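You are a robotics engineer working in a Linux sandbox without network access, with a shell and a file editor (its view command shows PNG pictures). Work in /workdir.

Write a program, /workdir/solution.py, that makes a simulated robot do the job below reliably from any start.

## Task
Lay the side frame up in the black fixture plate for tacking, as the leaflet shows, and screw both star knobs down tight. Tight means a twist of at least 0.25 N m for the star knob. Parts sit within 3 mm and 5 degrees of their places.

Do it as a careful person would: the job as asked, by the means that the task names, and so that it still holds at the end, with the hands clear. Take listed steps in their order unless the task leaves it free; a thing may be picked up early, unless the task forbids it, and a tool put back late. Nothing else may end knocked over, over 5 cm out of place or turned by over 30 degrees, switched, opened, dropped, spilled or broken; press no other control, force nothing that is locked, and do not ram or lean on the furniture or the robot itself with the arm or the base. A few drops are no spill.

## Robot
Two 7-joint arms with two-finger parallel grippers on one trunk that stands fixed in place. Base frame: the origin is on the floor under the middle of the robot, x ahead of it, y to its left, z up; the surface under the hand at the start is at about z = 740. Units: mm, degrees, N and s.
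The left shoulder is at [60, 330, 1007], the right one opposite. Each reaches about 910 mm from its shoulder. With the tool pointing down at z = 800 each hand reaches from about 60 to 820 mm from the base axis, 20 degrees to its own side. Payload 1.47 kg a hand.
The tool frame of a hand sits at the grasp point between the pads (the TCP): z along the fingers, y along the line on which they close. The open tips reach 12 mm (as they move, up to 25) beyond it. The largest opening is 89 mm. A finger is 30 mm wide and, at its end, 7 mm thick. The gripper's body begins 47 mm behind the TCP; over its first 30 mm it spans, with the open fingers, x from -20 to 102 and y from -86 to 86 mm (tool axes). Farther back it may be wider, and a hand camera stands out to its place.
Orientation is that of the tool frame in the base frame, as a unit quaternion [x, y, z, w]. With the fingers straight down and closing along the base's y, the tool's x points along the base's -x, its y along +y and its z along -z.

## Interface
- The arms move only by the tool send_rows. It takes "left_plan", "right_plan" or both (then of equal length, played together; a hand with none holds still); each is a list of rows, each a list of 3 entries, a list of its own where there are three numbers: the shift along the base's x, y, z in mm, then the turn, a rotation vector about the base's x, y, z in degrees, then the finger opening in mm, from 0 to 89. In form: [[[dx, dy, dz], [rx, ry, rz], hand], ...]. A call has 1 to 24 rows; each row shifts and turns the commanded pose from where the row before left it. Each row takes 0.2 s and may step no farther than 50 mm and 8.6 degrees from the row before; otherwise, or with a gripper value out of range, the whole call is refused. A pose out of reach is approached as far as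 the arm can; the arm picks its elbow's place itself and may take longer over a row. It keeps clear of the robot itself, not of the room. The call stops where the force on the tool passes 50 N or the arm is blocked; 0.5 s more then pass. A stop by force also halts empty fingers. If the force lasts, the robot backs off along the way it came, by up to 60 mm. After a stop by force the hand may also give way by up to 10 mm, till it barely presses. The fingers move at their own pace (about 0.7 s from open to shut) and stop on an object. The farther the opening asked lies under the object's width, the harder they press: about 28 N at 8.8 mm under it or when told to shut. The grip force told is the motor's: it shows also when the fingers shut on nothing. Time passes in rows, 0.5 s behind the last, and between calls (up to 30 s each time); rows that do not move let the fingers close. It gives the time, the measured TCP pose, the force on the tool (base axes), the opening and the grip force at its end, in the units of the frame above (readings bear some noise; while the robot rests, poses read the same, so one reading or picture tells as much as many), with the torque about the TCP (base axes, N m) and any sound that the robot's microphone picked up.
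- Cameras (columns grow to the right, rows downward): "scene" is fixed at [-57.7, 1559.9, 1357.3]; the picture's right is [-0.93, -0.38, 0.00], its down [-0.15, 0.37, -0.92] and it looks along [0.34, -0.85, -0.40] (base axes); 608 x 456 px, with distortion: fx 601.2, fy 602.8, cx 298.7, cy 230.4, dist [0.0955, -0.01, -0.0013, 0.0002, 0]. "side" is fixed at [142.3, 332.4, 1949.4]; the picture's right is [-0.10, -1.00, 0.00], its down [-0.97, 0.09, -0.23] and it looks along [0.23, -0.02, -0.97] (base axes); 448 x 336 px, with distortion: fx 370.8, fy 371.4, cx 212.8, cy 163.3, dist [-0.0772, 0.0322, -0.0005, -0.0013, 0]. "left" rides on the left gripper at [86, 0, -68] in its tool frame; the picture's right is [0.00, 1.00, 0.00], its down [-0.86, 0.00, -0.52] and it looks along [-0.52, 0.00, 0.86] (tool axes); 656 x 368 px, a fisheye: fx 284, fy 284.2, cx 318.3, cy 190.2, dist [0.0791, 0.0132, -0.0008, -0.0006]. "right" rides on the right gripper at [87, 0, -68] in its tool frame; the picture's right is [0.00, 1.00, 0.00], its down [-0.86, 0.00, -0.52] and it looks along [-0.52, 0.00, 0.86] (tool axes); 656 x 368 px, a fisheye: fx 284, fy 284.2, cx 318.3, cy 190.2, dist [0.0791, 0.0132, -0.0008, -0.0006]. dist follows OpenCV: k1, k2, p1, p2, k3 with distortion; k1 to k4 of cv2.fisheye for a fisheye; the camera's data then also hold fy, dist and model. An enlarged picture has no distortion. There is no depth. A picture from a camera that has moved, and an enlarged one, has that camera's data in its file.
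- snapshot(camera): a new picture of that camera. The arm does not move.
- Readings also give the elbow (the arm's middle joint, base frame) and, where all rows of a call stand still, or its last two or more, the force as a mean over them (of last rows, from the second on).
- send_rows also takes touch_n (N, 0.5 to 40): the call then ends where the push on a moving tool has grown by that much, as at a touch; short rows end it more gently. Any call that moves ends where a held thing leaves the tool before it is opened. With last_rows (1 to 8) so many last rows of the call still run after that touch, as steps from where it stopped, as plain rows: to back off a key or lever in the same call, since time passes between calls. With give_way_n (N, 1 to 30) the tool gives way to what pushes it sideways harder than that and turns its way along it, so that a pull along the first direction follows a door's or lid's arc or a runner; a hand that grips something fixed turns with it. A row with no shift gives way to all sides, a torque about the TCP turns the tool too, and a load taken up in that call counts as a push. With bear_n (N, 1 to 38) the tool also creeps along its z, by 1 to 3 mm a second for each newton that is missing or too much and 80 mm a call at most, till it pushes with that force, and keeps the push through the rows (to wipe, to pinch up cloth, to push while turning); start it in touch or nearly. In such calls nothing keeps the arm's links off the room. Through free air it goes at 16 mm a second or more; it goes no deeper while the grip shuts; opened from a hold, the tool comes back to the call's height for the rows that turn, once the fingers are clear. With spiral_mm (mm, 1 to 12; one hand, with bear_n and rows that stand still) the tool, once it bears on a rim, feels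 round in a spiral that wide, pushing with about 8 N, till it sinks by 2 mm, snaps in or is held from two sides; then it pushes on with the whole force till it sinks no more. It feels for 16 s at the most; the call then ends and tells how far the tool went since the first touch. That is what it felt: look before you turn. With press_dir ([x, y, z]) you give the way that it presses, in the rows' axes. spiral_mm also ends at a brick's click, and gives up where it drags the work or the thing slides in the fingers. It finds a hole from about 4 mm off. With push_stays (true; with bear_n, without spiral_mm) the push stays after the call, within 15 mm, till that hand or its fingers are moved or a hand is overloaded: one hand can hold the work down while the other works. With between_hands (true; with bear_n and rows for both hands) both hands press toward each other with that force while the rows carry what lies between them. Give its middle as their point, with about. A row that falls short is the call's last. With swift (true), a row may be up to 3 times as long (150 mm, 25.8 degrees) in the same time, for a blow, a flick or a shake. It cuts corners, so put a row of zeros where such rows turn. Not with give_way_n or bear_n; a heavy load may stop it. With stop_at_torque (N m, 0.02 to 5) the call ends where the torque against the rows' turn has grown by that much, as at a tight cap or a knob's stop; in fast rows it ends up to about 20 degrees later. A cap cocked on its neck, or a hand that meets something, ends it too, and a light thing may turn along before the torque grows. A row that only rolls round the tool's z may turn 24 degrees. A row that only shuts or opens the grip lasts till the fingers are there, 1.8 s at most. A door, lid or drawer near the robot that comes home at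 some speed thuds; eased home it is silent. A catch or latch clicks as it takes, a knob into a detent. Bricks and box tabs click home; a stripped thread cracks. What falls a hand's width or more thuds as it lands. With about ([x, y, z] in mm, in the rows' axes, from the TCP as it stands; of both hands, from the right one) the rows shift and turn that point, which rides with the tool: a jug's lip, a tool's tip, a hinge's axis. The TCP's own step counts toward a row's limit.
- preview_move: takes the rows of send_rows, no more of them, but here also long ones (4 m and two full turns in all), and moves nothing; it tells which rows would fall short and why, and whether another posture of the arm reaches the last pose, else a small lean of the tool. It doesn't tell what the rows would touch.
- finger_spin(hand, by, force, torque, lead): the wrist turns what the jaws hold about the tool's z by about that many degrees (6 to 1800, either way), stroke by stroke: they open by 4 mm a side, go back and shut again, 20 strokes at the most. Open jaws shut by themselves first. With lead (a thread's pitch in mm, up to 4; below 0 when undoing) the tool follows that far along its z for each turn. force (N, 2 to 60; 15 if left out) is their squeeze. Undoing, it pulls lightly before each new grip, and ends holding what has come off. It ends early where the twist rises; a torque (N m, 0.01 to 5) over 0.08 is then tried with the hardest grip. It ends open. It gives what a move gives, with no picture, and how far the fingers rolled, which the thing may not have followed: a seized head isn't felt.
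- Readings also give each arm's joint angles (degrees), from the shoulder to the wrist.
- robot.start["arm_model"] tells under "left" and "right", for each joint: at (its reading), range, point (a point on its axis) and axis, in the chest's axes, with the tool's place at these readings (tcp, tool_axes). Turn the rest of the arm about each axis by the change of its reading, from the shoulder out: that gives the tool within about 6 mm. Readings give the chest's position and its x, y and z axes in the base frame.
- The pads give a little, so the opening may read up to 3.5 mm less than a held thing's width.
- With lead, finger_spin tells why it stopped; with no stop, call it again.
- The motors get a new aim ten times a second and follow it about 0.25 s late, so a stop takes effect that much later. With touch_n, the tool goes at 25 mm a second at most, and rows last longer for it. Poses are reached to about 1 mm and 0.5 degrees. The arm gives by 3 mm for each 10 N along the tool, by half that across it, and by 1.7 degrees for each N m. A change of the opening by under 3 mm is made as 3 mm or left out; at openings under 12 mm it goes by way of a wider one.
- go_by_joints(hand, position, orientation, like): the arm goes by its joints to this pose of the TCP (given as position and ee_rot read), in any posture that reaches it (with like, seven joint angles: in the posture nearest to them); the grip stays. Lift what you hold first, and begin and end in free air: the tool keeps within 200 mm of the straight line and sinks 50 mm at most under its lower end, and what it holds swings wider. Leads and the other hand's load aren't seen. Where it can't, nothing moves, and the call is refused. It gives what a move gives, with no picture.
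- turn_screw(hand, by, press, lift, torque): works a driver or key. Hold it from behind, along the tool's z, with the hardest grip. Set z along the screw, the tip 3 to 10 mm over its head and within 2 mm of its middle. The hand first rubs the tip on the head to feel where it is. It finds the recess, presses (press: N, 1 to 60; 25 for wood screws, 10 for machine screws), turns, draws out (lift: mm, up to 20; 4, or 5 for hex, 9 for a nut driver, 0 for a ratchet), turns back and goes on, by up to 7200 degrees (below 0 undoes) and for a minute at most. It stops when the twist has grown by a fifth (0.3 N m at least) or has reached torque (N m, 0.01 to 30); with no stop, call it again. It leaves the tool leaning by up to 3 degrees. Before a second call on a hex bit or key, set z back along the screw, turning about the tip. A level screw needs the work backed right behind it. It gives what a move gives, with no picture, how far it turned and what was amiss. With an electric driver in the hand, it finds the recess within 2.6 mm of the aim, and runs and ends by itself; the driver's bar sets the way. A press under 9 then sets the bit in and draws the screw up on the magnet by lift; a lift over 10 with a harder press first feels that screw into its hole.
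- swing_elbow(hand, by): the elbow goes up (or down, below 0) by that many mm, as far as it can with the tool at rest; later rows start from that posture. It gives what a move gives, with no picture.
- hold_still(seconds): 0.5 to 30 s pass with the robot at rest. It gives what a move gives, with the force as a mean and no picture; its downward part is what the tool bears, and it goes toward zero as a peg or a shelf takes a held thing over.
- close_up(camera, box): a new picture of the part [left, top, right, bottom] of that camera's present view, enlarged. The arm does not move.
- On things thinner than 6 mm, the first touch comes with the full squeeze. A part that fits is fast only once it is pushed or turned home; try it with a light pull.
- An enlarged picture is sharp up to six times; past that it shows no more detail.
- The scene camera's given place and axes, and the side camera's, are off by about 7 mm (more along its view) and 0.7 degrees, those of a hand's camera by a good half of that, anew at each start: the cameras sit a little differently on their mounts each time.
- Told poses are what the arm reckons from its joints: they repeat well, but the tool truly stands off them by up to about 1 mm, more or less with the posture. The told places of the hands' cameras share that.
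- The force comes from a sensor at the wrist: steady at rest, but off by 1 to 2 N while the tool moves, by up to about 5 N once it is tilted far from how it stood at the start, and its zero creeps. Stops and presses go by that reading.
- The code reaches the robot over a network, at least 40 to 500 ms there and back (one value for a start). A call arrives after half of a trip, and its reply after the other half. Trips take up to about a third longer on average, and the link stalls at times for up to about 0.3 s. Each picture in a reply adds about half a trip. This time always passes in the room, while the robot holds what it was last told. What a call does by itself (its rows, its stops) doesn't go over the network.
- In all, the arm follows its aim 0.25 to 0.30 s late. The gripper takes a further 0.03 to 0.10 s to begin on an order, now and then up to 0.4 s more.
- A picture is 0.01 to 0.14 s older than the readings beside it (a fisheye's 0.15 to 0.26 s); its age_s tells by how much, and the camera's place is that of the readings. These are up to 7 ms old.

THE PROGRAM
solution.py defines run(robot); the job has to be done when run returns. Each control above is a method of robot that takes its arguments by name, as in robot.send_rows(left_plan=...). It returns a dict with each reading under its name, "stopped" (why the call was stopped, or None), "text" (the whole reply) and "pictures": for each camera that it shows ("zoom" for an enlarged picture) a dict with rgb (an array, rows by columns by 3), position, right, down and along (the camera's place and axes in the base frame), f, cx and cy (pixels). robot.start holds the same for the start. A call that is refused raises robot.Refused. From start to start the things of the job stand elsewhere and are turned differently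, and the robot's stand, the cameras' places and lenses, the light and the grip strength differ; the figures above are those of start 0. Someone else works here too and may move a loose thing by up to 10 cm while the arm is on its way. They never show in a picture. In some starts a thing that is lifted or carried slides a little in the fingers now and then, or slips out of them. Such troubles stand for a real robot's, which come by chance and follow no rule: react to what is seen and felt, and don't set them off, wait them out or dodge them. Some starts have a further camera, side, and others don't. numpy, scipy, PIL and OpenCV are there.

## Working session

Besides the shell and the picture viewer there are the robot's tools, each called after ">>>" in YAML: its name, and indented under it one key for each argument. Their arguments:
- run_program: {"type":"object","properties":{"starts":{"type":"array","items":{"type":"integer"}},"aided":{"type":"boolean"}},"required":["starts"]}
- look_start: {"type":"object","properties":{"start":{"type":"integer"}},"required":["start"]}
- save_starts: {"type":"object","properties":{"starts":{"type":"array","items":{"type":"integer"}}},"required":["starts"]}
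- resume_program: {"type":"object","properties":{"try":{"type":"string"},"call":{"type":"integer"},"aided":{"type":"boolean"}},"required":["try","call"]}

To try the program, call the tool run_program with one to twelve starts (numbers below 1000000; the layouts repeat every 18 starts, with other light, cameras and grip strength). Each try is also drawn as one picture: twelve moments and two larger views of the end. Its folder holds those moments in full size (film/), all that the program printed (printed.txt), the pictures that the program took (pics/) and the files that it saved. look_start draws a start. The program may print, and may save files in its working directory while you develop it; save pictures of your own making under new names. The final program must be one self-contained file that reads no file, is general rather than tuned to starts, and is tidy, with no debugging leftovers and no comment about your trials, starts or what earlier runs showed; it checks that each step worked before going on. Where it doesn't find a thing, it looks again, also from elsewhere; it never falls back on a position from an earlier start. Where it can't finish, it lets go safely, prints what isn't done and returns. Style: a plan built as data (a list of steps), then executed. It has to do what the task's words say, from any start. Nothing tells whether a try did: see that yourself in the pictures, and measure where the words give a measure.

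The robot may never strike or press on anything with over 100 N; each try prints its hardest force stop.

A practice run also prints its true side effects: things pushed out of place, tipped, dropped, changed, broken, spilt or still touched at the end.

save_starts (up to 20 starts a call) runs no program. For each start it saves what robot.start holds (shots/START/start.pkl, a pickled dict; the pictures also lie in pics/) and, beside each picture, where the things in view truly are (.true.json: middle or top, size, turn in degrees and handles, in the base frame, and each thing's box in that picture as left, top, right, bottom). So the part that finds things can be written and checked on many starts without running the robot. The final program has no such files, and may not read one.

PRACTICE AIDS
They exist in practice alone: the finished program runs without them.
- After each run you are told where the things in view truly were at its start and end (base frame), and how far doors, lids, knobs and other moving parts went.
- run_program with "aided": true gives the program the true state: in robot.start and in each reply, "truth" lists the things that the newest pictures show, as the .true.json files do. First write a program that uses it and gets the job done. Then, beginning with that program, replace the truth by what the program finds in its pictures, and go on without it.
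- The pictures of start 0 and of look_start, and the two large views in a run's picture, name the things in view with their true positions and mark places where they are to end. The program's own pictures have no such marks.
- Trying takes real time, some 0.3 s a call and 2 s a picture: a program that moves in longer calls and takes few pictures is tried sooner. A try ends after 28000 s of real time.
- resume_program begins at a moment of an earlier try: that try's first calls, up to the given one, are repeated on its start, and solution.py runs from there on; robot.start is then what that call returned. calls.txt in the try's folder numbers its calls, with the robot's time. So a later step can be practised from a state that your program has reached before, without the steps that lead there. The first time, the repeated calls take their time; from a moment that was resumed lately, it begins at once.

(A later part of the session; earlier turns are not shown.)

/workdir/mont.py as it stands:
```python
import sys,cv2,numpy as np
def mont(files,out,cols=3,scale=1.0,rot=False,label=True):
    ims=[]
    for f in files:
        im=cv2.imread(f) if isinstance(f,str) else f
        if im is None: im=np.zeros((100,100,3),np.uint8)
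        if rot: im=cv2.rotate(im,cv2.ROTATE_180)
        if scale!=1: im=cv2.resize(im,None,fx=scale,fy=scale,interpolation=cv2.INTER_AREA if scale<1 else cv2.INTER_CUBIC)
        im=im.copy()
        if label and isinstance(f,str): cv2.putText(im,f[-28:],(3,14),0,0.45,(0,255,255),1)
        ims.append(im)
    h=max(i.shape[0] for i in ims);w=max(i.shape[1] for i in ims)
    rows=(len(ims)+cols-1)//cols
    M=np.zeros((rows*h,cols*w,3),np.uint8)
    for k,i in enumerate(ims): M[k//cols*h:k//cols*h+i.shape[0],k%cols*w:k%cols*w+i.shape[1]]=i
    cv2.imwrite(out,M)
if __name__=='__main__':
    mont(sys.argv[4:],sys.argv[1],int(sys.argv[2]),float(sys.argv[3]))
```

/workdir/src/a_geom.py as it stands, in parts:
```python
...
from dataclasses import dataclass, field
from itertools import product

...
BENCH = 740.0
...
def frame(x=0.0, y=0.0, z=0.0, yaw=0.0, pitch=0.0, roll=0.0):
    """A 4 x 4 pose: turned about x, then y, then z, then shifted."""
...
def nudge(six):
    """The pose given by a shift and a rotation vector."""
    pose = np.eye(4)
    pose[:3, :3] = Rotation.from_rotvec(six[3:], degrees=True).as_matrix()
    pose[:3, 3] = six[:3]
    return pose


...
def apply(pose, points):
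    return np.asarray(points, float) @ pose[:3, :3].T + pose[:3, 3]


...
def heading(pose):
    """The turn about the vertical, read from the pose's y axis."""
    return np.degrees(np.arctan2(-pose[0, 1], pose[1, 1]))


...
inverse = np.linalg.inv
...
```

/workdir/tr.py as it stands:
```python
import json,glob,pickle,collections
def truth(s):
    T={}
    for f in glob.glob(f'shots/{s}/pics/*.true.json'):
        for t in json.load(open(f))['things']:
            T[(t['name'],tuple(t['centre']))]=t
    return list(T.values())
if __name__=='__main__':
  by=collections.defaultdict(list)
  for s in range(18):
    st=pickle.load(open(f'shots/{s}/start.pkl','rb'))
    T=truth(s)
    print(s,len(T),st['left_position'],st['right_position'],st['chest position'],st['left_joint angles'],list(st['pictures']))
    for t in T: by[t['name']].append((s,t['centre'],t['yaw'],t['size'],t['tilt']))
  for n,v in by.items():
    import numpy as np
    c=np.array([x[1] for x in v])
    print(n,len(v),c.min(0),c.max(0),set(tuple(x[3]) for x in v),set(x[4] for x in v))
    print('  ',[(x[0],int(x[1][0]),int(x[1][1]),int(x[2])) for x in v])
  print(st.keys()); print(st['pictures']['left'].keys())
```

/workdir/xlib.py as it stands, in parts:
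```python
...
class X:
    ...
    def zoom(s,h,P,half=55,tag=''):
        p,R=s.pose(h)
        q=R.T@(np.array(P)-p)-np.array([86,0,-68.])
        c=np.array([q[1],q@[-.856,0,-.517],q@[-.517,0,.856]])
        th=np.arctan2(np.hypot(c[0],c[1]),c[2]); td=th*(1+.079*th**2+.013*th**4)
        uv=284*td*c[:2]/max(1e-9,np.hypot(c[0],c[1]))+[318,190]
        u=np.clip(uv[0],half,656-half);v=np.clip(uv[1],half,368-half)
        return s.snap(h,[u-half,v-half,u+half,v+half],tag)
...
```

```bash
cd /workdir; cat x4.py | tail -40; python3 - <<'E'
import pickle
L=pickle.load(open('runs/004_start0/log.pkl','rb'))
print([(i,l['tag']) for i,l in enumerate(L)])
E
ls runs/006_start0/pics | head -80 | tr '\n' ' '; ls runs/007_start0/pics | tr '\n' ' '
```

```text
        print('   left to go',x.pose(h)[0]-p)
        if x.pose(h)[0][2]-p[2]>3 and spiral:
            r=x.rows(h,[[[0,0,0],[0,0,0],x.op[h]]]*4,bear_n=10,spiral_mm=spiral,press_dir=[0,0,-1]); info(r); extra(r)
            print('   left to go',x.pose(h)[0]-p)
        if release:
            x.op[h]=op; info(x.rows(h,[[[0,0,0],[0,0,0],op]]))
            q=x.pose(h)[0]; x.go(h,[q[0],q[1],up],yaw,tilt,step=25)
    x.yaw['left']=251; x.op['left']=40
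    def up():
        r=robot.swing_elbow(hand=h,by=300); x.last=r; print('elbow',r['left_joint angles'],r['left_elbow'],r['left_position'],r['t']); extra(r)
    x.go(h,[400,274,950],251); up(); up()
    for p in [(205,340),(227,400),(256,272),(233,237),(240,480),(212,-148)]:
        p0,R0=x.pose(h)
        for dy in (-160,-70,20):
            print(p,251+dy,robot.preview_move(left_plan=[[[0,0,0],[0,0,dy],40],[[p[0]-p0[0],p[1]-p0[1],-50],[0,0,0],40],[[0,0,-133],[0,0,0],40]])['text'])
    for (px,py,a),s in zip([(419,-4,-95),(473,-54,-93)],[1,-1]):
        pick(np.array([px,py,767]),180+a,22,40,up=930)
        put(PL+[0,62*s,48+27],180,36,34,up=930)
    for (px,py),s in zip([(457.5,651),(286.1,376.8)],[1,-1]):
        pick(np.array([px,py,767]),180,25,42,up=930)
        put(PL+[0,62*s,62+27],180,22,36,up=930)
    x.save()
    pick(np.array([302,451,740+8+24]),180,36,54,up=930)
    put(PL+[0,62,84+32],180,0,50,up=930,spiral=0,release=False)
    for i in range(3):
        r=robot.finger_spin(hand=h,by=1800,force=20,torque=.4,lead=1.5); x.last=r; info(r); extra(r)
        x.snap(h,[174,60,474,360],'spun')
    x.op[h]=60; q=x.pose(h)[0]; x.go(h,q+[0,0,100],180)
    x.snap(h,[144,0,512,368],'end')
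    x.save()
    pick(np.array([285.3,168.7,740+8+24]),180,36,54,up=930)
    put(PL+[0,-62,84+32],40,0,50,up=930,spiral=0,release=False)
    for i in range(9):
        r=x.rows(h,[[[0,0,0],[0,0,-20],x.op[h]]]*0+[[[0,0,0],[0,0,20],50]]*15); info(r)
        r=x.rows(h,[[[0,0,0],[0,0,0],24]]); info(r)
        r=x.rows(h,[[[0,0,-1.25/15],[0,0,-20],24]]*15,stop_at_torque=.3); info(r); extra(r)
        if r['stopped']: break
        r=x.rows(h,[[[0,0,0],[0,0,0],50]])
    x.snap(h,[174,60,474,360],'spun')
    x.save()
[(0, 'plate'), (1, 'plate'), (2, 'plate'), (3, 'plate'), (4, 'plate'), (5, 'plate'), (6, 'plate'), (7, 'plate'), (8, 'plate'), (9, 'plate'), (10, 'full'), (11, 'full'), (12, 'stud'), (13, 'stud'), (14, 'seat'), (15, 'gusset'), (16, 'gusset'), (17, 'gusset'), (18, 'collar'), (19, 'rail'), (20, 'railend'), (21, 'knob'), (22, 'pin'), (23, 'bar'), (24, 'tube')]
000_left.json 000_left.png 000_right.json 000_right.png 000_scene.json 000_scene.png 000_side.json 000_side.png 015_zoom.json 015_zoom.png 019_zoom.json 019_zoom.png 032_zoom.json 032_zoom.png 037_zoom.json 037_zoom.png 052_zoom.json 052_zoom.png 061_zoom.json 061_zoom.png 077_zoom.json 077_zoom.png 086_zoom.json 086_zoom.png 097_zoom.json 097_zoom.png 103_zoom.json 103_zoom.png 119_zoom.json 119_zoom.png 127_zoom.json 127_zoom.png 138_zoom.json 138_zoom.png 142_zoom.json 142_zoom.png 152_zoom.json 152_zoom.png 156_zoom.json 156_zoom.png 167_zoom.json 167_zoom.png 175_zoom.json 175_zoom.png 189_zoom.json 189_zoom.png 194_zoom.json 194_zoom.png 208_zoom.json 208_zoom.png 216_zoom.json 216_zoom.png 226_zoom.json 226_zoom.png 233_zoom.json 233_zoom.png 269_zoom.json 269_zoom.png 276_zoom.json 276_zoom.png 287_zoom.json 287_zoom.png 293_zoom.json 293_zoom.png 303_zoom.json 303_zoom.png 311_zoom.json 311_zoom.png 322_zoom.json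 322_zoom.png 329_zoom.json 329_zoom.png 344_zoom.json 344_zoom.png 347_zoom.json 347_zoom.png 351_zoom.json 351_zoom.png 354_zoom.json 354_zoom.png 357_zoom.json 357_zoom.png 359_zoom.json 359_zoom.png 368_zoom.json 368_zoom.png 375_zoom.json 375_zoom.png 414_zoom.json 414_zoom.png 
```

```bash
cd /workdir; python3 - <<'E'
import pickle,cv2
from mont import mont
L=pickle.load(open('runs/004_start0/log.pkl','rb'))
ims=[L[i]['pic']['rgb'][:,:,::-1] for i in (21,22,18,16)]
P='runs/006_start0/pics/%03d_zoom.png'
ims+=[cv2.imread(P%i) for i in (19,103,156,216)]
P='runs/007_start0/pics/%03d_zoom.png'
import glob
f=sorted(glob.glob('runs/007_start0/pics/*zoom.png'))
print([x[-12:-9] for x in f][-18:])
ims+=[cv2.imread(x) for x in (f[-14],f[-10],f[-7],f[-1])]
mont(ims,'tmp/a.png',4,0.6)
E
```

```text
['269', '276', '287', '293', '303', '311', '322', '329', '344', '347', '351', '354', '357', '359', '368', '375', '414']
```

View /workdir/tmp/a.png

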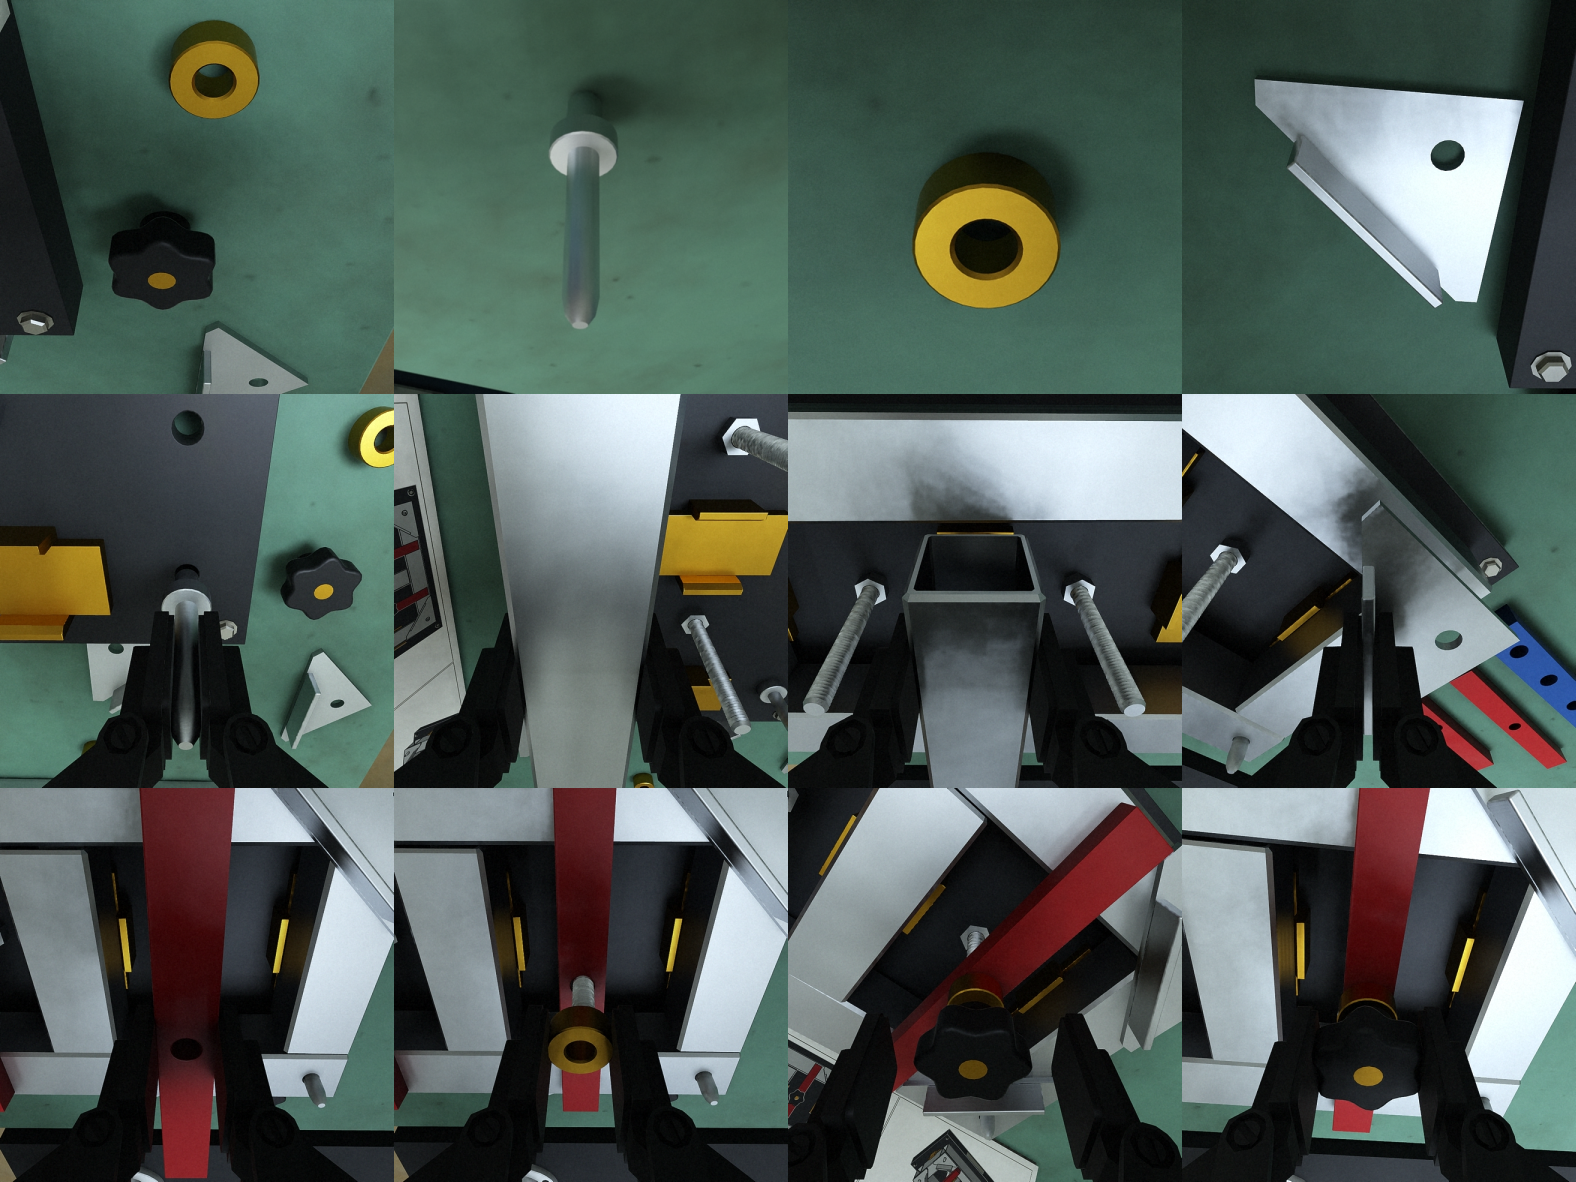

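```bash
cd /workdir; cat > src/b_parts.py <<'E'

# ---------------------------------------------------------------- parts

def oblong(length, width, x=0.0, y=0.0):
    return np.array([[-1, -1], [1, -1], [1, 1], [-1, 1]]) * [length / 2, width / 2] + [x, y]


def disc(radius, x=0.0, y=0.0, count=24):
    """A polygon whose sides touch the circle."""
    angle = np.arange(count) * 2 * np.pi / count
    return radius / np.cos(np.pi / count) * np.c_[np.cos(angle), np.sin(angle)] + [x, y]


def rim(outline, z, side=0, pose=np.eye(4)):
    """Edge points of an outline, each with its direction and the way from which it shows.

    It shows from above (side 0), or only where the wall under it faces the
    camera (1) or is turned away from it (-1).
    """
    rows = []
    for a, b in zip(outline, np.roll(outline, -1, axis=0)):
        length = np.linalg.norm(b - a)
        dx, dy = (b - a) / length
        facing = [side * dy, -side * dx, 0] if side else [0, 0, 1]
        count = int(np.clip(length / 3, 1, 24))
        rows += [[[*(a + (b - a) * (k + 0.5) / count), z], [dx, dy, 0], facing] for k in range(count)]
    return moved(pose, np.array(rows))


def moved(pose, edges):
    edges = edges @ pose[:3, :3].T
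    edges[:, 0] += pose[:3, 3]
    return edges


def prism(outline, bottom, top):
    return np.array([[x, y, z] for z in (bottom, top) for x, y in outline])


@dataclass(eq=False)
class Shape:
    """How a thing looks and what room it takes; its origin lies on what it stands on."""
    name: str
    colour: str
    level: float             # height of the faces that show this colour from above
    faces: list              # their outlines; one that lies inside another is a hole
    edges: list
    solids: list
    period: float = 180.0    # the turn after which it looks the same; 0 if it is round

    def __post_init__(self):
        self.edges = np.vstack(self.edges)
        self.corners = np.vstack(self.solids)
        self.radius = np.linalg.norm(self.corners[:, :2], axis=1).max()


@dataclass(eq=False)
class Thing:
    shape: Shape
    pose: np.ndarray


SEATS = (140, 0, -140)
STUDS = (62, -62)
CORNERS = ((1, 1), (1, -1), (-1, 1), (-1, -1))
PLATE = Shape(
    "fixture plate", "yellow", 33, [oblong(80, 44, 0, y) for y in SEATS],
    [rim(oblong(230, 380), 25, -1)] + [rim(oblong(80, 41, 0, y), 33) for y in SEATS]
    + [rim(disc(6.25, x, y, 12), 25) for x in (80, -80) for y in range(-140, 141, 70)],
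    [prism(oblong(230, 380), 0, 25)] + [prism(oblong(80, 41, 0, y), 25, 33) for y in SEATS]
    + [prism(oblong(36, 54, 0, y), 25, 45) for y in SEATS]
    + [prism(disc(7, 102 * x, 177 * y, 8), 25, 32) for x, y in CORNERS]
    + [prism(disc(radius, 0, y, 8), 25, top) for y in STUDS for radius, top in ((10, 34), (5, 109))])
RACK = Shape("pin rack", "blue", 20, [oblong(190, 34)], [rim(oblong(190, 34), 20)],
             [prism(oblong(190, 34), 0, 24)])

PIN = Shape("pin", "metal", 26, [disc(11)], [rim(disc(10.6), 26), rim(disc(2.5, count=12), 84)],
            [prism(disc(11, count=8), 0, 26), prism(disc(5, count=8), 26, 84)], 0)
RAIL = Shape("rail", "metal", 40, [oblong(318, 36)],
             [rim(oblong(317.4, 36), 40), rim(disc(5.36, 140), 40), rim(disc(5.36, -140), 40)],
             [prism(oblong(320, 40), 0, 40)])
TUBE = Shape("cross tube", "metal", 40, [oblong(117, 36)], [rim(oblong(116.4, 36), 40)],
             [prism(oblong(119, 40), 0, 40)])
BLANK = np.array([[-20, -20], [60, -20], [60, -12], [-12, 60], [-20, 60]]) @ frame(yaw=-45)[:2, :2].T
GUSSET = Shape("gusset", "metal", 3, [BLANK, disc(5.4)],
               [rim(BLANK, 3), rim(disc(5.4), 3), rim(oblong(4, 70, 31.9), 22)],
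               [prism(BLANK, 0, 3), prism(oblong(4, 70, 31.9), 0, 22)], 360)
BAR = Shape("clamp bar", "red", 14, [oblong(190, 22), disc(5.5)],
            [rim(oblong(190, 22), 14), rim(disc(5.5), 14)], [prism(oblong(190, 22), 0, 14)])
COLLAR = Shape("collar", "yellow", 12, [disc(12.2), disc(5.8)],
               [rim(disc(11.9), 12), rim(disc(6.1), 12)], [prism(disc(12.5, count=8), 0, 12)], 0)
STAR = disc(1, count=48) * (19.2 + 1.8 * np.cos(np.arange(48) * np.pi / 4))[:, None]
KNOB = Shape("star knob", "yellow", 24, [disc(5)],
             [rim(disc(5), 24), rim(STAR, 23, -1), rim(STAR, 11, 1)],
             [prism(disc(20.5, count=12), 0, 24)], 60)

E
cat > src/c_view.py <<'E'

# ---------------------------------------------------------------- pictures

EYE = frame(86, 0, -68)
GREEN = np.array([80.0, 125.0, 100.0])


def fingertip(opening):
    """How far the tips reach beyond the TCP."""
    return np.interp(opening, [0, 20, 40, 60, 75, 89], [24.5, 25.2, 24, 21, 17, 12])


def gripper(opening):
    """The hand as boxes in the tool frame: the two fingers first, then the rest."""
    tip, half = fingertip(opening), opening / 2
    boxes = [prism(oblong(30, thick, 0, side * (half + thick / 2 - inward)), tip - back, tip - front)
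             for side in (1, -1)
             for thick, inward, front, back in ((7, 0, 0, 9), (13, 0, 9, 40), (18, 0, 40, 52),
                                                (32, 0, 52, 60), (45, 4, 60, 85))]
    return boxes + [prism(oblong(60, 100, 5), -120, -47), prism(oblong(80, 50, 72), -100, -60),
                    prism(oblong(30, 70, -42), -120, -80), prism(oblong(100, 100), -290, -120)]


def ramp(value, low, high):
    return np.clip((value - low) / (high - low), 0, 1)


def sample(image, pixels):
    pixels = pixels.astype(np.float32)
    return cv2.remap(image, pixels[..., 0], pixels[..., 1], cv2.INTER_LINEAR)


class View:
    """An enlarged picture of a hand camera, with the place that it was taken from."""

    def __init__(self, picture, tool, opening, mount):
        self.rgb = picture["rgb"].astype(np.float32)
        self.focal, self.centre = picture["f"], np.array([picture["cx"], picture["cy"]])
        self.told = frame(*picture["position"])
        axes = np.transpose([picture["right"], picture["down"], picture["along"]])
        self.told[:3, :3] = Rotation.from_matrix(axes).as_matrix()
        self.tool, self.opening = tool, opening
        self.tone = cv2.GaussianBlur(16 * np.sqrt(self.rgb + 4), (0, 0), 0.8)
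        self.remount(mount)

    def remount(self, mount):
        """Applies the error of the camera's seat on the hand, and masks the hand out."""
        self.pose = self.mounted(mount)
        clear = np.pad(np.ones(np.subtract(self.rgb.shape[:2], 8), np.float32), 4)
        for box in gripper(self.opening)[:11]:
            box = np.c_[box[:, :2], np.maximum(box[:, 2], -70)]
            outline = cv2.convexHull(self.project(apply(self.tool, box)).astype(np.int32))
            cv2.fillConvexPoly(clear, outline, 0)
        self.clear = clear

    def mounted(self, mount):
        eye = self.tool @ EYE
        return eye @ nudge(mount) @ inverse(eye) @ self.told

    def project(self, points, pose=None):
        pose = self.pose if pose is None else pose
        local = (points - pose[:3, 3]) @ pose[:3, :3]
        return local[..., :2] / np.maximum(local[..., 2:], 5) * self.focal + self.centre

    def trace(self, edges):
        """The edges' pixels, their normals in the picture, and which of them are in sight."""
        pixels = self.project(edges[:, 0])
        along = self.project(edges[:, 0] + 0.1 * edges[:, 1]) - pixels
        along /= np.maximum(np.linalg.norm(along, axis=1, keepdims=True), 1e-9)
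        shown = np.sum((self.pose[:3, 3] - edges[:, 0]) * edges[:, 2], axis=1) > 0
        return pixels, along[:, ::-1] * [1, -1], shown & (sample(self.clear, pixels[None])[0] > 0.9)

    def match(self, edges, reach):
        """The pixels to which the edges snap within reach, their normals, and which were found."""
        pixels, normals, shown = self.trace(edges)
        steps = np.arange(-reach - 1, reach + 1.1, 0.5)
        lines = pixels[:, None] + steps[:, None] * normals[:, None]
        profile = sum(sample(self.tone, lines + k * normals[:, None, ::-1] * [1, -1]) for k in (-1.5, 0, 1.5))
        slope, steps = np.linalg.norm(profile[:, 2:] - profile[:, :-2], axis=2) / 3, steps[1:-1]
        best = np.argmax((slope * np.exp(-0.5 * (steps / reach) ** 2))[:, 1:-1], axis=1) + 1
        before, peak, after = (slope[np.arange(len(best)), best + k] for k in (-1, 0, 1))
        found = shown & (peak >= before) & (peak >= after) & (peak > 5)
        offset = steps[best] + 0.25 * found * (before - after) / np.minimum(before - 2 * peak + after, -1e-6)
        return pixels + offset[:, None] * normals, normals, found

    def contrast(self, edges, poses):
        """How well the edges lie on the picture's own, for each of many poses."""
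        pixels = self.project(np.einsum("pij,ej->pei", poses[:, :3, :3], edges[:, 0]) + poses[:, None, :3, 3])
        _, normals, shown = self.trace(moved(poses[len(poses) // 2], edges))
        slope = np.linalg.norm(sample(self.tone, pixels + 1.5 * normals)
                               - sample(self.tone, pixels - 1.5 * normals), axis=2)
        return np.sum(slope / (slope + 30) * (sample(self.clear, pixels) > 0.9) * shown, axis=1)

    @cached_property
    def colours(self):
        """Soft masks of the colours, after balancing the picture on the green bench."""
        rgb = cv2.GaussianBlur(self.rgb, (0, 0), 0.8) + 6
        r, g, b = np.moveaxis(rgb, 2, 0)
        bench = (g > 1.22 * r) & (g > 1.04 * b) & (b > 0.8 * r) & (g > 45)
        if bench.mean() > 0.02:
            tint = GREEN / np.median(rgb[bench], axis=0)
            rgb = rgb * tint
        r, g, b = np.moveaxis(np.log(rgb), 2, 0)
        r, b = r - g, b - g
        grey = ramp(r, -0.30, -0.18) * ramp(r, 0.35, 0.22) * ramp(b, -0.40, -0.28) * ramp(b, 0.32, 0.2)
        return {"metal": grey * ramp(np.exp(g), 85, 125),
                "red": ramp(r, 0.35, 0.55) * ramp(b, -0.5, -0.3),
                "yellow": ramp(b, -0.45, -0.75) * ramp(r, -0.25, -0.05) * ramp(np.exp(g), 40, 65),
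                "blue": ramp(b, 0.25, 0.45),
                "green": ramp(r, -0.22, -0.32) * ramp(b, 0.1, -0.02)}


def fit(views, edges, pose, spread, about=None):
    """Moves a pose till its edges lie on the pictures' edges.

    spread tells how far it may shift along and turn about the axes of the frame
    about (its own, if none is given).
    """
    about = pose if about is None else about
    spread, back = np.array(spread, float), inverse(about) @ pose
    free = np.flatnonzero(spread)
    scale = views[0].focal / np.linalg.norm(pose[:3, 3] - views[0].pose[:3, 3])
    arm = np.linalg.norm(moved(back, edges)[:, 0], axis=1).mean()
    counts = np.minimum(spread * np.repeat([1, np.radians(arm)], 3) * scale // 2.5, 9).astype(int)
    grid = np.array(list(product(*(np.arange(-n, n + 1) * s / max(n, 1) for n, s in zip(counts, spread)))))
    poses = np.tile(np.eye(4), (len(grid), 1, 1))
    poses[:, :3, :3], poses[:, :3, 3] = Rotation.from_rotvec(grid[:, 3:], degrees=True).as_matrix(), grid[:, :3]
    score = sum(view.contrast(edges, about @ poses @ back) for view in views)
    six = grid[np.argmax(score * (1 - 0.03 * np.sum((grid[:, free] / spread[free]) ** 2, axis=1)))]

    def posed(values):
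        six[free] = values
        return about @ nudge(six) @ back

    def misses(values, matches):
        points = apply(posed(values), edges[:, 0])
        return np.concatenate([values / spread[free]] + [
            np.sum((view.project(points) - pixels) * normals, axis=1)[found]
            for view, (pixels, normals, found) in zip(views, matches)])

    values = six[free]
    for reach in (4, 2.5, 2):
        matches = [view.match(moved(posed(values), edges), reach) for view in views]
        values = least_squares(misses, values, args=(matches,), loss="cauchy", f_scale=reach / 4, max_nfev=12).x
    return posed(values)


def support(views, edges, pose):
    """The share of the edges in sight that the pictures bear out, and the share that is in sight."""
    edges = moved(pose, edges)
    shown = np.array([view.trace(edges)[2] for view in views])
    borne = []
    for view in views:
        pixels, _, found = view.match(edges, 3)
        borne.append(found & (np.linalg.norm(pixels - view.project(edges[:, 0]), axis=1) < 1.2))
    return np.sum(borne) / max(shown.sum(), 1), shown.any(axis=0).mean()


class Chart:
    """A level grid over a part of the bench; rows run along x, columns along y."""

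    def __init__(self, low, high, step=1.5):
        self.low, self.step = np.array(low, float), step
        self.size = tuple(np.ceil((high - self.low) / step).astype(int))

    def cells(self, points):
        return (np.asarray(points)[..., :2] - self.low) / self.step

    def paint(self, image, points, value):
        outline = cv2.convexHull(np.round(16 * self.cells(points)[:, ::-1]).astype(np.int32))
        return cv2.fillConvexPoly(image, outline, float(value), cv2.LINE_8, 4)

    def picture(self, views, colour, z):
        """The colour's mask as all views together show it at this height, and where they show anything."""
        points = np.dstack([*(np.indices(self.size) * self.step + self.low[:, None, None]), np.full(self.size, z)])
        total, weight = np.zeros((2, *self.size), np.float32)
        for view in views:
            pixels, eye = view.project(points), view.pose[:3, 3]
            steep = (eye[2] - z) / np.linalg.norm(points - eye, axis=2)
            share = sample(view.clear, pixels) * steep ** 8
            total += share * sample(view.colours[colour], pixels)
            weight += share
        return total / np.maximum(weight, 1e-6), weight > 1e-3


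def stencil(shape, yaw, step):
    """Weights that give the mean over the shape's faces less the mean over a band round them."""
    half = np.ceil((np.linalg.norm(np.vstack(shape.faces), axis=1).max() + 8) / step) * step
    chart = Chart([-half] * 2, np.full(2, half + step / 2), step / 3)
    inside = np.zeros(np.add(chart.size, 1), np.float32)
    for face in shape.faces:
        outline = face @ frame(yaw=yaw)[:2, :2].T + step / 3
        inside = np.abs(inside - chart.paint(np.zeros_like(inside), outline, 1))
    distance = cv2.distanceTransform((inside == 0).astype(np.uint8), cv2.DIST_L2, 3) * step / 3
    band = ((distance > 1) & (distance < 6)).astype(np.float32)
    count = int(round(2 * half / step)) + 1
    weights = cv2.resize(inside / inside.sum() - band / band.sum(), (count, count), interpolation=cv2.INTER_AREA)
    return 2 * weights / np.abs(weights).sum()


def candidates(views, shape, chart, base, taken):
    """Poses at which the views show the shape's colour in its outline, best first."""
    mask, _ = chart.picture(views, shape.colour, base + shape.level)
    for outline in taken:
        chart.paint(mask, outline, 0)
    turns = np.arange(0, shape.period, np.degrees(7 / shape.radius)) if shape.period > 60 else np.zeros(1)
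    best, best_turn = np.full((2, *chart.size), -1, np.float32)
    for turn in turns:
        score = cv2.filter2D(mask, -1, stencil(shape, turn, chart.step), borderType=cv2.BORDER_CONSTANT)
        best_turn[score > best] = turn
        best = np.maximum(best, score)
    peaks = np.argwhere((best == ndimage.maximum_filter(best, 13)) & (best > 0.3))
    return sorted(((float(best[i, j]), frame(*(chart.low + chart.step * np.array([i, j])), base, best_turn[i, j]))
                   for i, j in peaks), key=lambda peak: -peak[0])

E
sed -i 's/^from itertools import product/from functools import cached_property\nfrom itertools import product/' src/a_geom.py
cat > dev.py <<'E'
import pickle,glob,sys,time
for f in sorted(glob.glob('/workdir/src/[a-y]_*.py')): exec(compile(open(f).read(),f,'exec'))
from mont import mont
from tr import truth
np.set_printoptions(precision=2,suppress=True,linewidth=160)
def dec(p):
    p=dict(p)
    if p['rgb'].ndim<3: p['rgb']=cv2.imdecode(p['rgb'],1)
    return p
def draw(v,items,scale=1,crop=None):
    im=cv2.resize(v.rgb.astype(np.uint8)[:,:,::-1],None,fx=scale,fy=scale,interpolation=cv2.INTER_CUBIC)
    for sh,pose in items:
        e=moved(pose,sh.edges if hasattr(sh,'edges') else sh); px,_,shown=v.trace(e); q,_,found=v.match(e,3)
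        ok=found&(np.linalg.norm(q-px,axis=1)<1.2)
        for u,s,o in zip(px,shown,ok):
            if s: cv2.circle(im,tuple(int(round(x)) for x in ((u+.5)*scale-.5)*8),7,(255,0,255) if o else (0,255,255),-1,cv2.LINE_AA,3)
    if crop:
        c=v.project(apply(items[0][1],[0,0,getattr(items[0][0],'level',0)]))*scale
        im=cv2.getRectSubPix(im,(crop,crop),tuple(map(float,c)))
    return im
def xyy(p): return np.array([p[0,3],p[1,3],p[2,3],heading(p)])
E
cat > t1.py <<'E'
exec(open('dev.py').read())
ims=[]
for s in (0,2,4):
    L=pickle.load(open(f'runs/008_start{s}/log.pkl','rb'))
    for k in (1,6):
        v=View(dec(L[k][2]),L[k][1],89,np.zeros(6))
        c=v.colours
        ims.append((v.rgb*(0.5+0.5*v.clear[...,None])+[80,0,80]*(1-v.clear[...,None])).clip(0,255).astype(np.uint8)[:,:,::-1])
        m=c['metal'][...,None]*[255,255,255]+c['red'][...,None]*[0,0,255]+c['yellow'][...,None]*[0,220,255]+c['blue'][...,None]*[255,0,0]+c['green'][...,None]*[0,90,0]
        ims.append(m.clip(0,255).astype(np.uint8))
mont(ims,'tmp/a.png',4,0.6)
E
python3 t1.py
```

```text
(no output)
```

View /workdir/tmp/a.png

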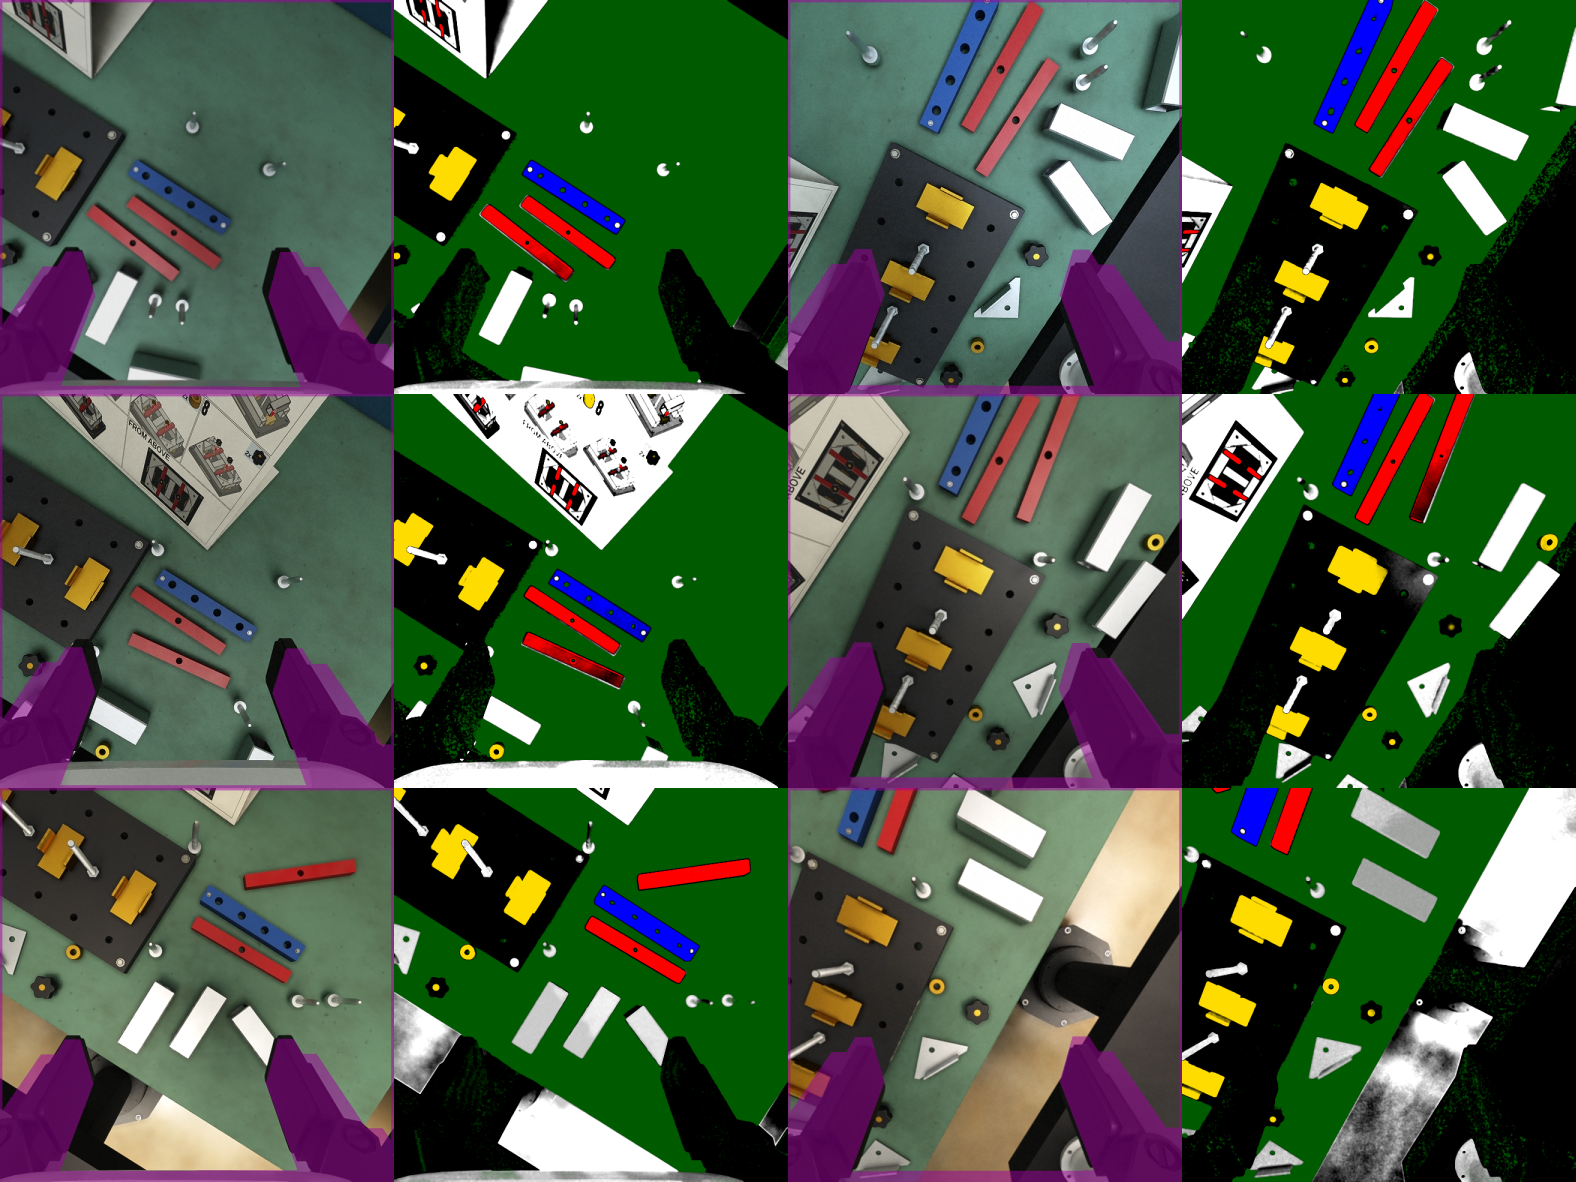

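```bash
cd /workdir; python3 - <<'E'
s=open('src/c_view.py').read()
s=s.replace("""            tint = GREEN / np.median(rgb[bench], axis=0)
            rgb = rgb * tint
""","""            tint = GREEN / np.median(rgb[bench], axis=0)
            rgb = rgb * (tint + (tint[1] - tint) * ramp(rgb.min(axis=2, keepdims=True), 215, 250))
""")
s=s.replace("ramp(r, 0.35, 0.22)","ramp(r, 0.28, 0.18)").replace('"red": ramp(r, 0.35, 0.55)','"red": ramp(r, 0.2, 0.36) * ramp(np.exp(g + r), 40, 60)')
s+='''
def calibrate(views, plate):
    """The plate's pose, and the error of the camera's seat that makes all views of it agree."""
    matches = []
    for view in views:
        pose = fit([view], PLATE.edges, plate, [14, 14, 0, 0, 0, 2])
        pose = fit([view], PLATE.edges, pose, [1.5, 1.5, 5, 0.4, 0.4, 0.3])
        matches.append(view.match(moved(pose, PLATE.edges), 2))

    def misses(values):
        points = apply(plate @ frame(values[0], values[1], 0, values[2]), PLATE.edges[:, 0])
        return np.concatenate([values[3:] / [6, 6, 6, 0.6, 0.6, 0.6]] + [
            np.sum((view.project(points, view.mounted(values[3:])) - pixels) * normals, axis=1)[found]
            for view, (pixels, normals, found) in zip(views, matches)])

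    values = least_squares(misses, np.zeros(9), loss="soft_l1").x
    values = least_squares(misses, values, loss="cauchy", f_scale=0.8).x
    return plate @ frame(values[0], values[1], 0, values[2]), values[3:]

'''
open('src/c_view.py','w').write(s)
E
cat > t2.py <<'E'
exec(open('dev.py').read())
out={}
for s in range(9):
    t0=time.time()
    L=pickle.load(open(f'runs/008_start{s}/log.pkl','rb'))
    V=[View(dec(l[2]),l[1],89,np.zeros(6)) for l in L]
    c=candidates(V,PLATE,Chart([300,-100],[760,500],3),BENCH,[])
    pl=c[0][1]
    o=[]
    for side in ('left','right'):
        vs=[v for v,l in zip(V,L) if l[0]==side and support([v],PLATE.edges,pl)[1]>.3]
        p,m=calibrate(vs,pl)
        for v,l in zip(V,L):
            if l[0]==side: v.remount(m)
        d=[xyy(fit([v],PLATE.edges,p,[2,2,2,0,0,.3]))-xyy(p) for v in vs]
        print(s,side,len(vs),round(c[0][0],2),xyy(p),m,np.round([support([v],PLATE.edges,p)[0] for v in vs],2),np.abs(d).max(0))
        o.append((p,m))
    out[s]=o
    print('  t',round(time.time()-t0,1))
pickle.dump(out,open('tmp/cal8.pkl','wb'))
E
python3 t2.py
```

```text
0 left 5 0.6 [454.84 300.6  740.     0.  ] [ 3.23  0.14  1.61 -0.1   0.17 -0.22] [0.84 0.9  0.9  0.9  0.95] [0.58 1.09 1.02 0.09]
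0 right 2 0.6 [456.5  298.09 740.     0.28] [ 4.09  2.97 -5.12 -0.03 -0.18 -0.56] [0.73 0.9 ] [0.16 0.22 0.39 0.13]
  t 1.4
1 left 4 0.55 [455.09 250.85 740.     0.03] [ 4.18 -1.35 -8.23 -0.33 -0.22 -0.66] [0.87 0.87 0.86 0.9 ] [0.12 0.33 0.44 0.09]
1 right 2 0.55 [457.18 249.53 740.     0.35] [ 1.97  8.05 -0.96 -0.34 -0.13  0.01] [0.81 0.88] [0.02 0.14 0.29 0.01]
  t 1.3
2 left 4 0.62 [453.9  249.86 740.     0.14] [-1.1  -2.56  1.28  0.27  0.13 -0.23] [0.9  0.87 0.82 0.86] [0.08 0.13 0.4  0.04]
2 right 2 0.62 [455.74 249.14 740.     0.39] [  6.43   1.6  -11.25  -0.09  -0.22  -0.11] [0.86 0.87] [0.05 0.06 0.1  0.04]
  t 1.2
3 left 5 0.67 [555.24 249.18 740.    -0.17] [-0.06 -0.23  0.95  0.61  0.22 -0.34] [0.81 0.87 0.86 0.86 0.84] [0.73 1.36 1.08 0.14]
3 right 2 0.67 [554.52 248.92 740.     0.26] [-0.45 -2.31  6.41 -0.15 -0.16  0.05] [0.87 0.9 ] [0.04 0.09 0.14 0.01]
  t 1.2
4 left 5 0.66 [603.6  249.42 740.    -0.56] [ 2.09  0.81 -3.45 -0.31  0.89  0.44] [0.78 0.8  0.72 0.43 0.74] [2.12 0.49 1.43 0.35]
4 right 2 0.66 [606.68 254.04 740.     0.42] [ 4.96  1.61 -1.91  0.46 -0.5  -0.17] [0.89 0.94] [0.36 0.34 0.87 0.03]
  t 1.2
5 left 4 0.66 [554.01 152.46 740.     0.24] [-4.94  1.45 -2.49  0.42  0.2  -0.22] [0.69 0.75 0.91 0.83] [0.47 1.97 1.99 0.37]
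5 right 2 0.66 [554.59 150.34 740.     0.38] [-0.46  3.81  4.19  0.01 -0.2  -0.05] [0.84 0.9 ] [0.15 0.28 0.52 0.07]
  t 1.1
6 left 4 0.55 [455.45 250.94 740.     0.01] [ 2.23  0.87  0.48 -0.    0.09 -0.11] [0.9  0.93 0.88 0.94] [0.22 0.21 0.29 0.07]
6 right 2 0.55 [456.33 248.64 740.    -0.05] [-0.66  1.11  0.89 -0.07 -0.19 -0.05] [0.81 0.85] [0.03 0.25 0.51 0.01]
  t 1.1
7 left 4 0.59 [454.95 248.83 740.    -0.03] [ 1.12  4.22 -1.88  0.32  0.5   0.11] [0.72 0.82 0.77 0.83] [0.39 0.51 0.39 0.2 ]
7 right 2 0.59 [451.99 247.48 740.     0.38] [-1.07  3.81 -1.48  0.13 -0.08 -0.01] [0.82 0.87] [0.18 0.12 0.25 0.08]
  t 1.1
8 left 4 0.66 [554.91 200.14 740.     0.18] [-3.71  0.74 10.57 -0.14 -0.05 -0.11] [0.77 0.68 0.87 0.72] [0.83 1.04 1.32 0.23]
8 right 2 0.66 [552.69 203.61 740.     0.48] [ 2.8  -2.05 -1.    0.06 -0.36 -0.19] [0.85 0.82] [0.22 0.5  0.96 0.07]
  t 1.2
```

```bash
cd /workdir; cat > t3.py <<'E'
exec(open('dev.py').read())
cal=pickle.load(open('tmp/cal8.pkl','rb'))
NM={'drilled rail':RAIL,'short cross tube':TUBE,'corner gusset':GUSSET,'clamp bar':BAR,'locating pin':PIN,'thrust collar':COLLAR}
for s in map(int,sys.argv[1:]):
    t0=time.time()
    L=pickle.load(open(f'runs/008_start{s}/log.pkl','rb'))
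    V=[View(dec(l[2]),l[1],89,cal[s][l[0]=='right'][1]) for l in L]
    plate=cal[s][0][0]
    taken=[apply(plate,PLATE.solids[0])]
    ch=Chart([150,-520],[920,940])
    print('== start',s)
    for sh,n in ((RACK,1),(RAIL,2),(TUBE,3),(GUSSET,4),(BAR,2),(KNOB,2),(COLLAR,2),(PIN,4)):
        c=candidates(V,sh,ch,BENCH,taken); o=[]
        for k,(sc,p) in enumerate(c[:n+2]):
            q=fit(V,sh.edges,p,[4,4,0,0,0,0 if not sh.period else 30 if sh.period==60 else np.degrees(7/sh.radius)])
            su=support(V,sh.edges,q)
            tt=[t for t in truth(s) if NM.get(t['name']) is sh]
            cc=apply(q,[28.3,0,0] if sh is GUSSET else [0,0,0])
            d=min([np.hypot(*(np.array(t['centre'][:2])-cc[:2])) for t in tt]+[999])
            o.append(f"{sc:.2f}/{su[0]:.2f}/"+(f"{d:.1f}" if d<20 else f"({q[0,3]:.0f},{q[1,3]:.0f})")+(' |' if k==n-1 else ''))
            if k<n: taken+=[apply(q,sh.solids[0])]
        print('  ',sh.name,*o)
    print('  t',round(time.time()-t0,1))
E
python3 t3.py 0 2 4 7
```

```text
== start 0
   pin rack 0.76/0.40/(531,-29) |
   rail 0.90/0.88/1.7 0.86/0.90/1.8 | 0.72/0.38/(367,730) 0.40/0.39/(406,-503)
   cross tube 0.82/0.83/6.3 0.80/0.41/3.1 0.77/0.68/0.1 | 0.56/0.42/(265,-438) 0.54/0.36/(416,-459)
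   gusset 0.83/0.71/0.5 0.81/0.61/0.6 0.80/0.78/1.7 0.65/0.41/(406,-472) | 0.60/0.38/(399,-458) 0.60/0.30/(234,-456)
   clamp bar 0.83/0.39/1.9 0.81/0.44/3.3 | 0.38/0.25/(430,93) 0.38/0.28/(471,-155)
   star knob 0.91/0.79/(302,451) 0.50/0.22/(465,651) | 0.45/0.17/(299,371) 0.42/0.17/(454,646)
   collar 0.86/0.79/(285,377) 0.52/0.55/(808,287) |
   pin 0.77/0.55/3.9 0.73/0.61/4.4 0.70/0.61/2.1 0.67/0.66/1.0 | 0.66/0.40/(290,527) 0.62/0.31/(292,623)
  t 8.3
== start 2
   pin rack 0.73/0.62/(531,-78) |
   rail 0.86/0.78/1.0 0.84/0.76/1.2 | 0.78/0.26/(432,695) 0.58/0.23/(354,702)
   cross tube 0.80/0.58/3.0 0.77/0.56/3.4 0.77/0.94/2.8 | 0.63/0.44/(306,-458) 0.58/0.19/(279,496)
   gusset 0.80/0.80/1.0 0.77/0.67/1.5 0.73/0.81/1.8 0.69/0.66/0.9 | 0.65/0.38/(295,-467) 0.65/0.30/(402,-500)
   clamp bar 0.82/0.46/2.6 0.82/0.63/0.6 | 0.40/0.23/(412,6) 0.40/0.27/(439,-191)
   star knob 0.95/0.71/(263,350) 0.52/0.24/(222,-48) | 0.50/0.27/(213,-62) 0.44/0.16/(330,327)
   collar 0.84/0.77/1.1 0.39/0.60/(213,-63) |
   pin 0.72/0.58/4.6 0.68/0.65/0.4 0.65/0.58/2.6 0.65/0.54/0.8 | 0.56/0.24/(308,525) 0.50/0.22/(199,724)
  t 8.1
== start 4
   pin rack 0.72/0.41/(681,-78) |
   rail 0.87/0.82/1.6 0.80/0.69/1.7 | 0.51/0.18/(902,251) 0.48/0.22/(902,199)
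   cross tube 0.83/0.48/3.0 0.80/0.49/5.4 0.71/0.38/4.6 | 0.67/0.41/(901,154) 0.58/0.45/(825,395)
   gusset 0.80/0.57/1.8 0.75/0.49/2.0 0.75/0.57/2.9 0.71/0.60/1.5 | 0.65/0.33/(830,63) 0.60/0.20/(841,77)
   clamp bar 0.72/0.50/4.0 0.71/0.44/5.2 | 0.34/0.23/(736,-22) 0.33/0.27/(641,-185)
   star knob 0.87/0.52/(463,414) 0.52/0.42/(398,166) | 0.51/0.18/(730,292) 0.49/0.18/(742,284)
   collar 0.88/0.66/3.1 0.76/0.40/(473,157) |
   pin 0.59/0.58/3.7 0.58/0.53/4.5 0.55/0.42/(877,120) 0.51/0.36/5.7 | 0.51/0.26/(478,-449) 0.49/0.35/0.7
  t 7.9
== start 7
   pin rack 0.77/0.40/(530,-80) |
   rail 0.87/0.75/4.4 0.67/0.59/2.8 | 0.58/0.21/(372,725) 0.41/0.30/(355,-459)
   cross tube 0.89/0.87/3.2 0.84/0.48/3.0 0.79/0.62/4.4 | 0.58/0.05/(272,-472) 0.57/0.38/(285,-459)
   gusset 0.81/0.64/1.9 0.76/0.56/1.6 0.76/0.71/0.5 0.70/0.55/1.4 | 0.65/0.38/(292,-469) 0.64/0.31/(397,-504)
   clamp bar 0.91/0.71/3.0 0.79/0.62/2.3 | 0.42/0.34/(414,-165) 0.42/0.32/(423,33)
   star knob 0.83/0.59/(285,380) 0.50/0.21/(226,391) | 0.48/0.20/(242,396)
   collar 0.36/0.48/(319,133)
   pin 0.76/0.76/2.7 0.74/0.70/1.9 0.73/0.62/4.4 0.70/0.82/1.8 | 0.49/0.13/(206,716) 0.48/0.20/(216,-461)
  t 7.7
```

```bash
cd /workdir; grep -n "torque\|rose" runs/007_start0/printed.txt | tail -8 | cut -c1-330; cat > t4.py <<'E'
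exec(open('dev.py').read())
cal=pickle.load(open('tmp/cal8.pkl','rb'))
ims=[]
for s in (0,2,4,5,7,8):
    L=pickle.load(open(f'runs/008_start{s}/log.pkl','rb'))
    V=[View(dec(l[2]),l[1],89,cal[s][l[0]=='right'][1]) for l in L]
    for v in V:
        for k in range(3): v.colours[k]=np.ascontiguousarray(v.rgb[...,k])
    ch=Chart([50,-650],[1150,1050],3.3)
    im=np.dstack([ch.picture(V,k,740)[0] for k in (2,1,0)]).astype(np.uint8)[::-1,::-1]
    ims.append(np.ascontiguousarray(im))
mont(ims,'tmp/a.png',3,1)
E
python3 t4.py
```

```text
85:    the twist at the wrist rose to the torque asked for [455.0, 362.5, 872.1] [-0.6, -0.3, 0.1] [0.04, -0.11, 0.02] 61.5 0.1 701.7
86:   >> ['fingers rolled: 363.0', 'strokes: 5', 'stopped: the twist at the wrist rose to the torque asked for']
132:STOP stopped in row 9 (left hand): the torque grew by the amount asked; the commanded pose is now the measured one
133:    stopped in row 9 (left hand): the torque grew by the amount asked; the commanded pose is now the measured one [455.5, 238.2, 867.3] [-0.5, -0.3, 0.9] [-0.03, -0.07, -0.17] 38.3 27.6 822.9
134:   >> ["left joints allow a turn about the tool's z of: [190.0, -200.0]", 'stopped in row 9 (left hand): the torque grew by the amount asked; the commanded pose is now the measured one']
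```

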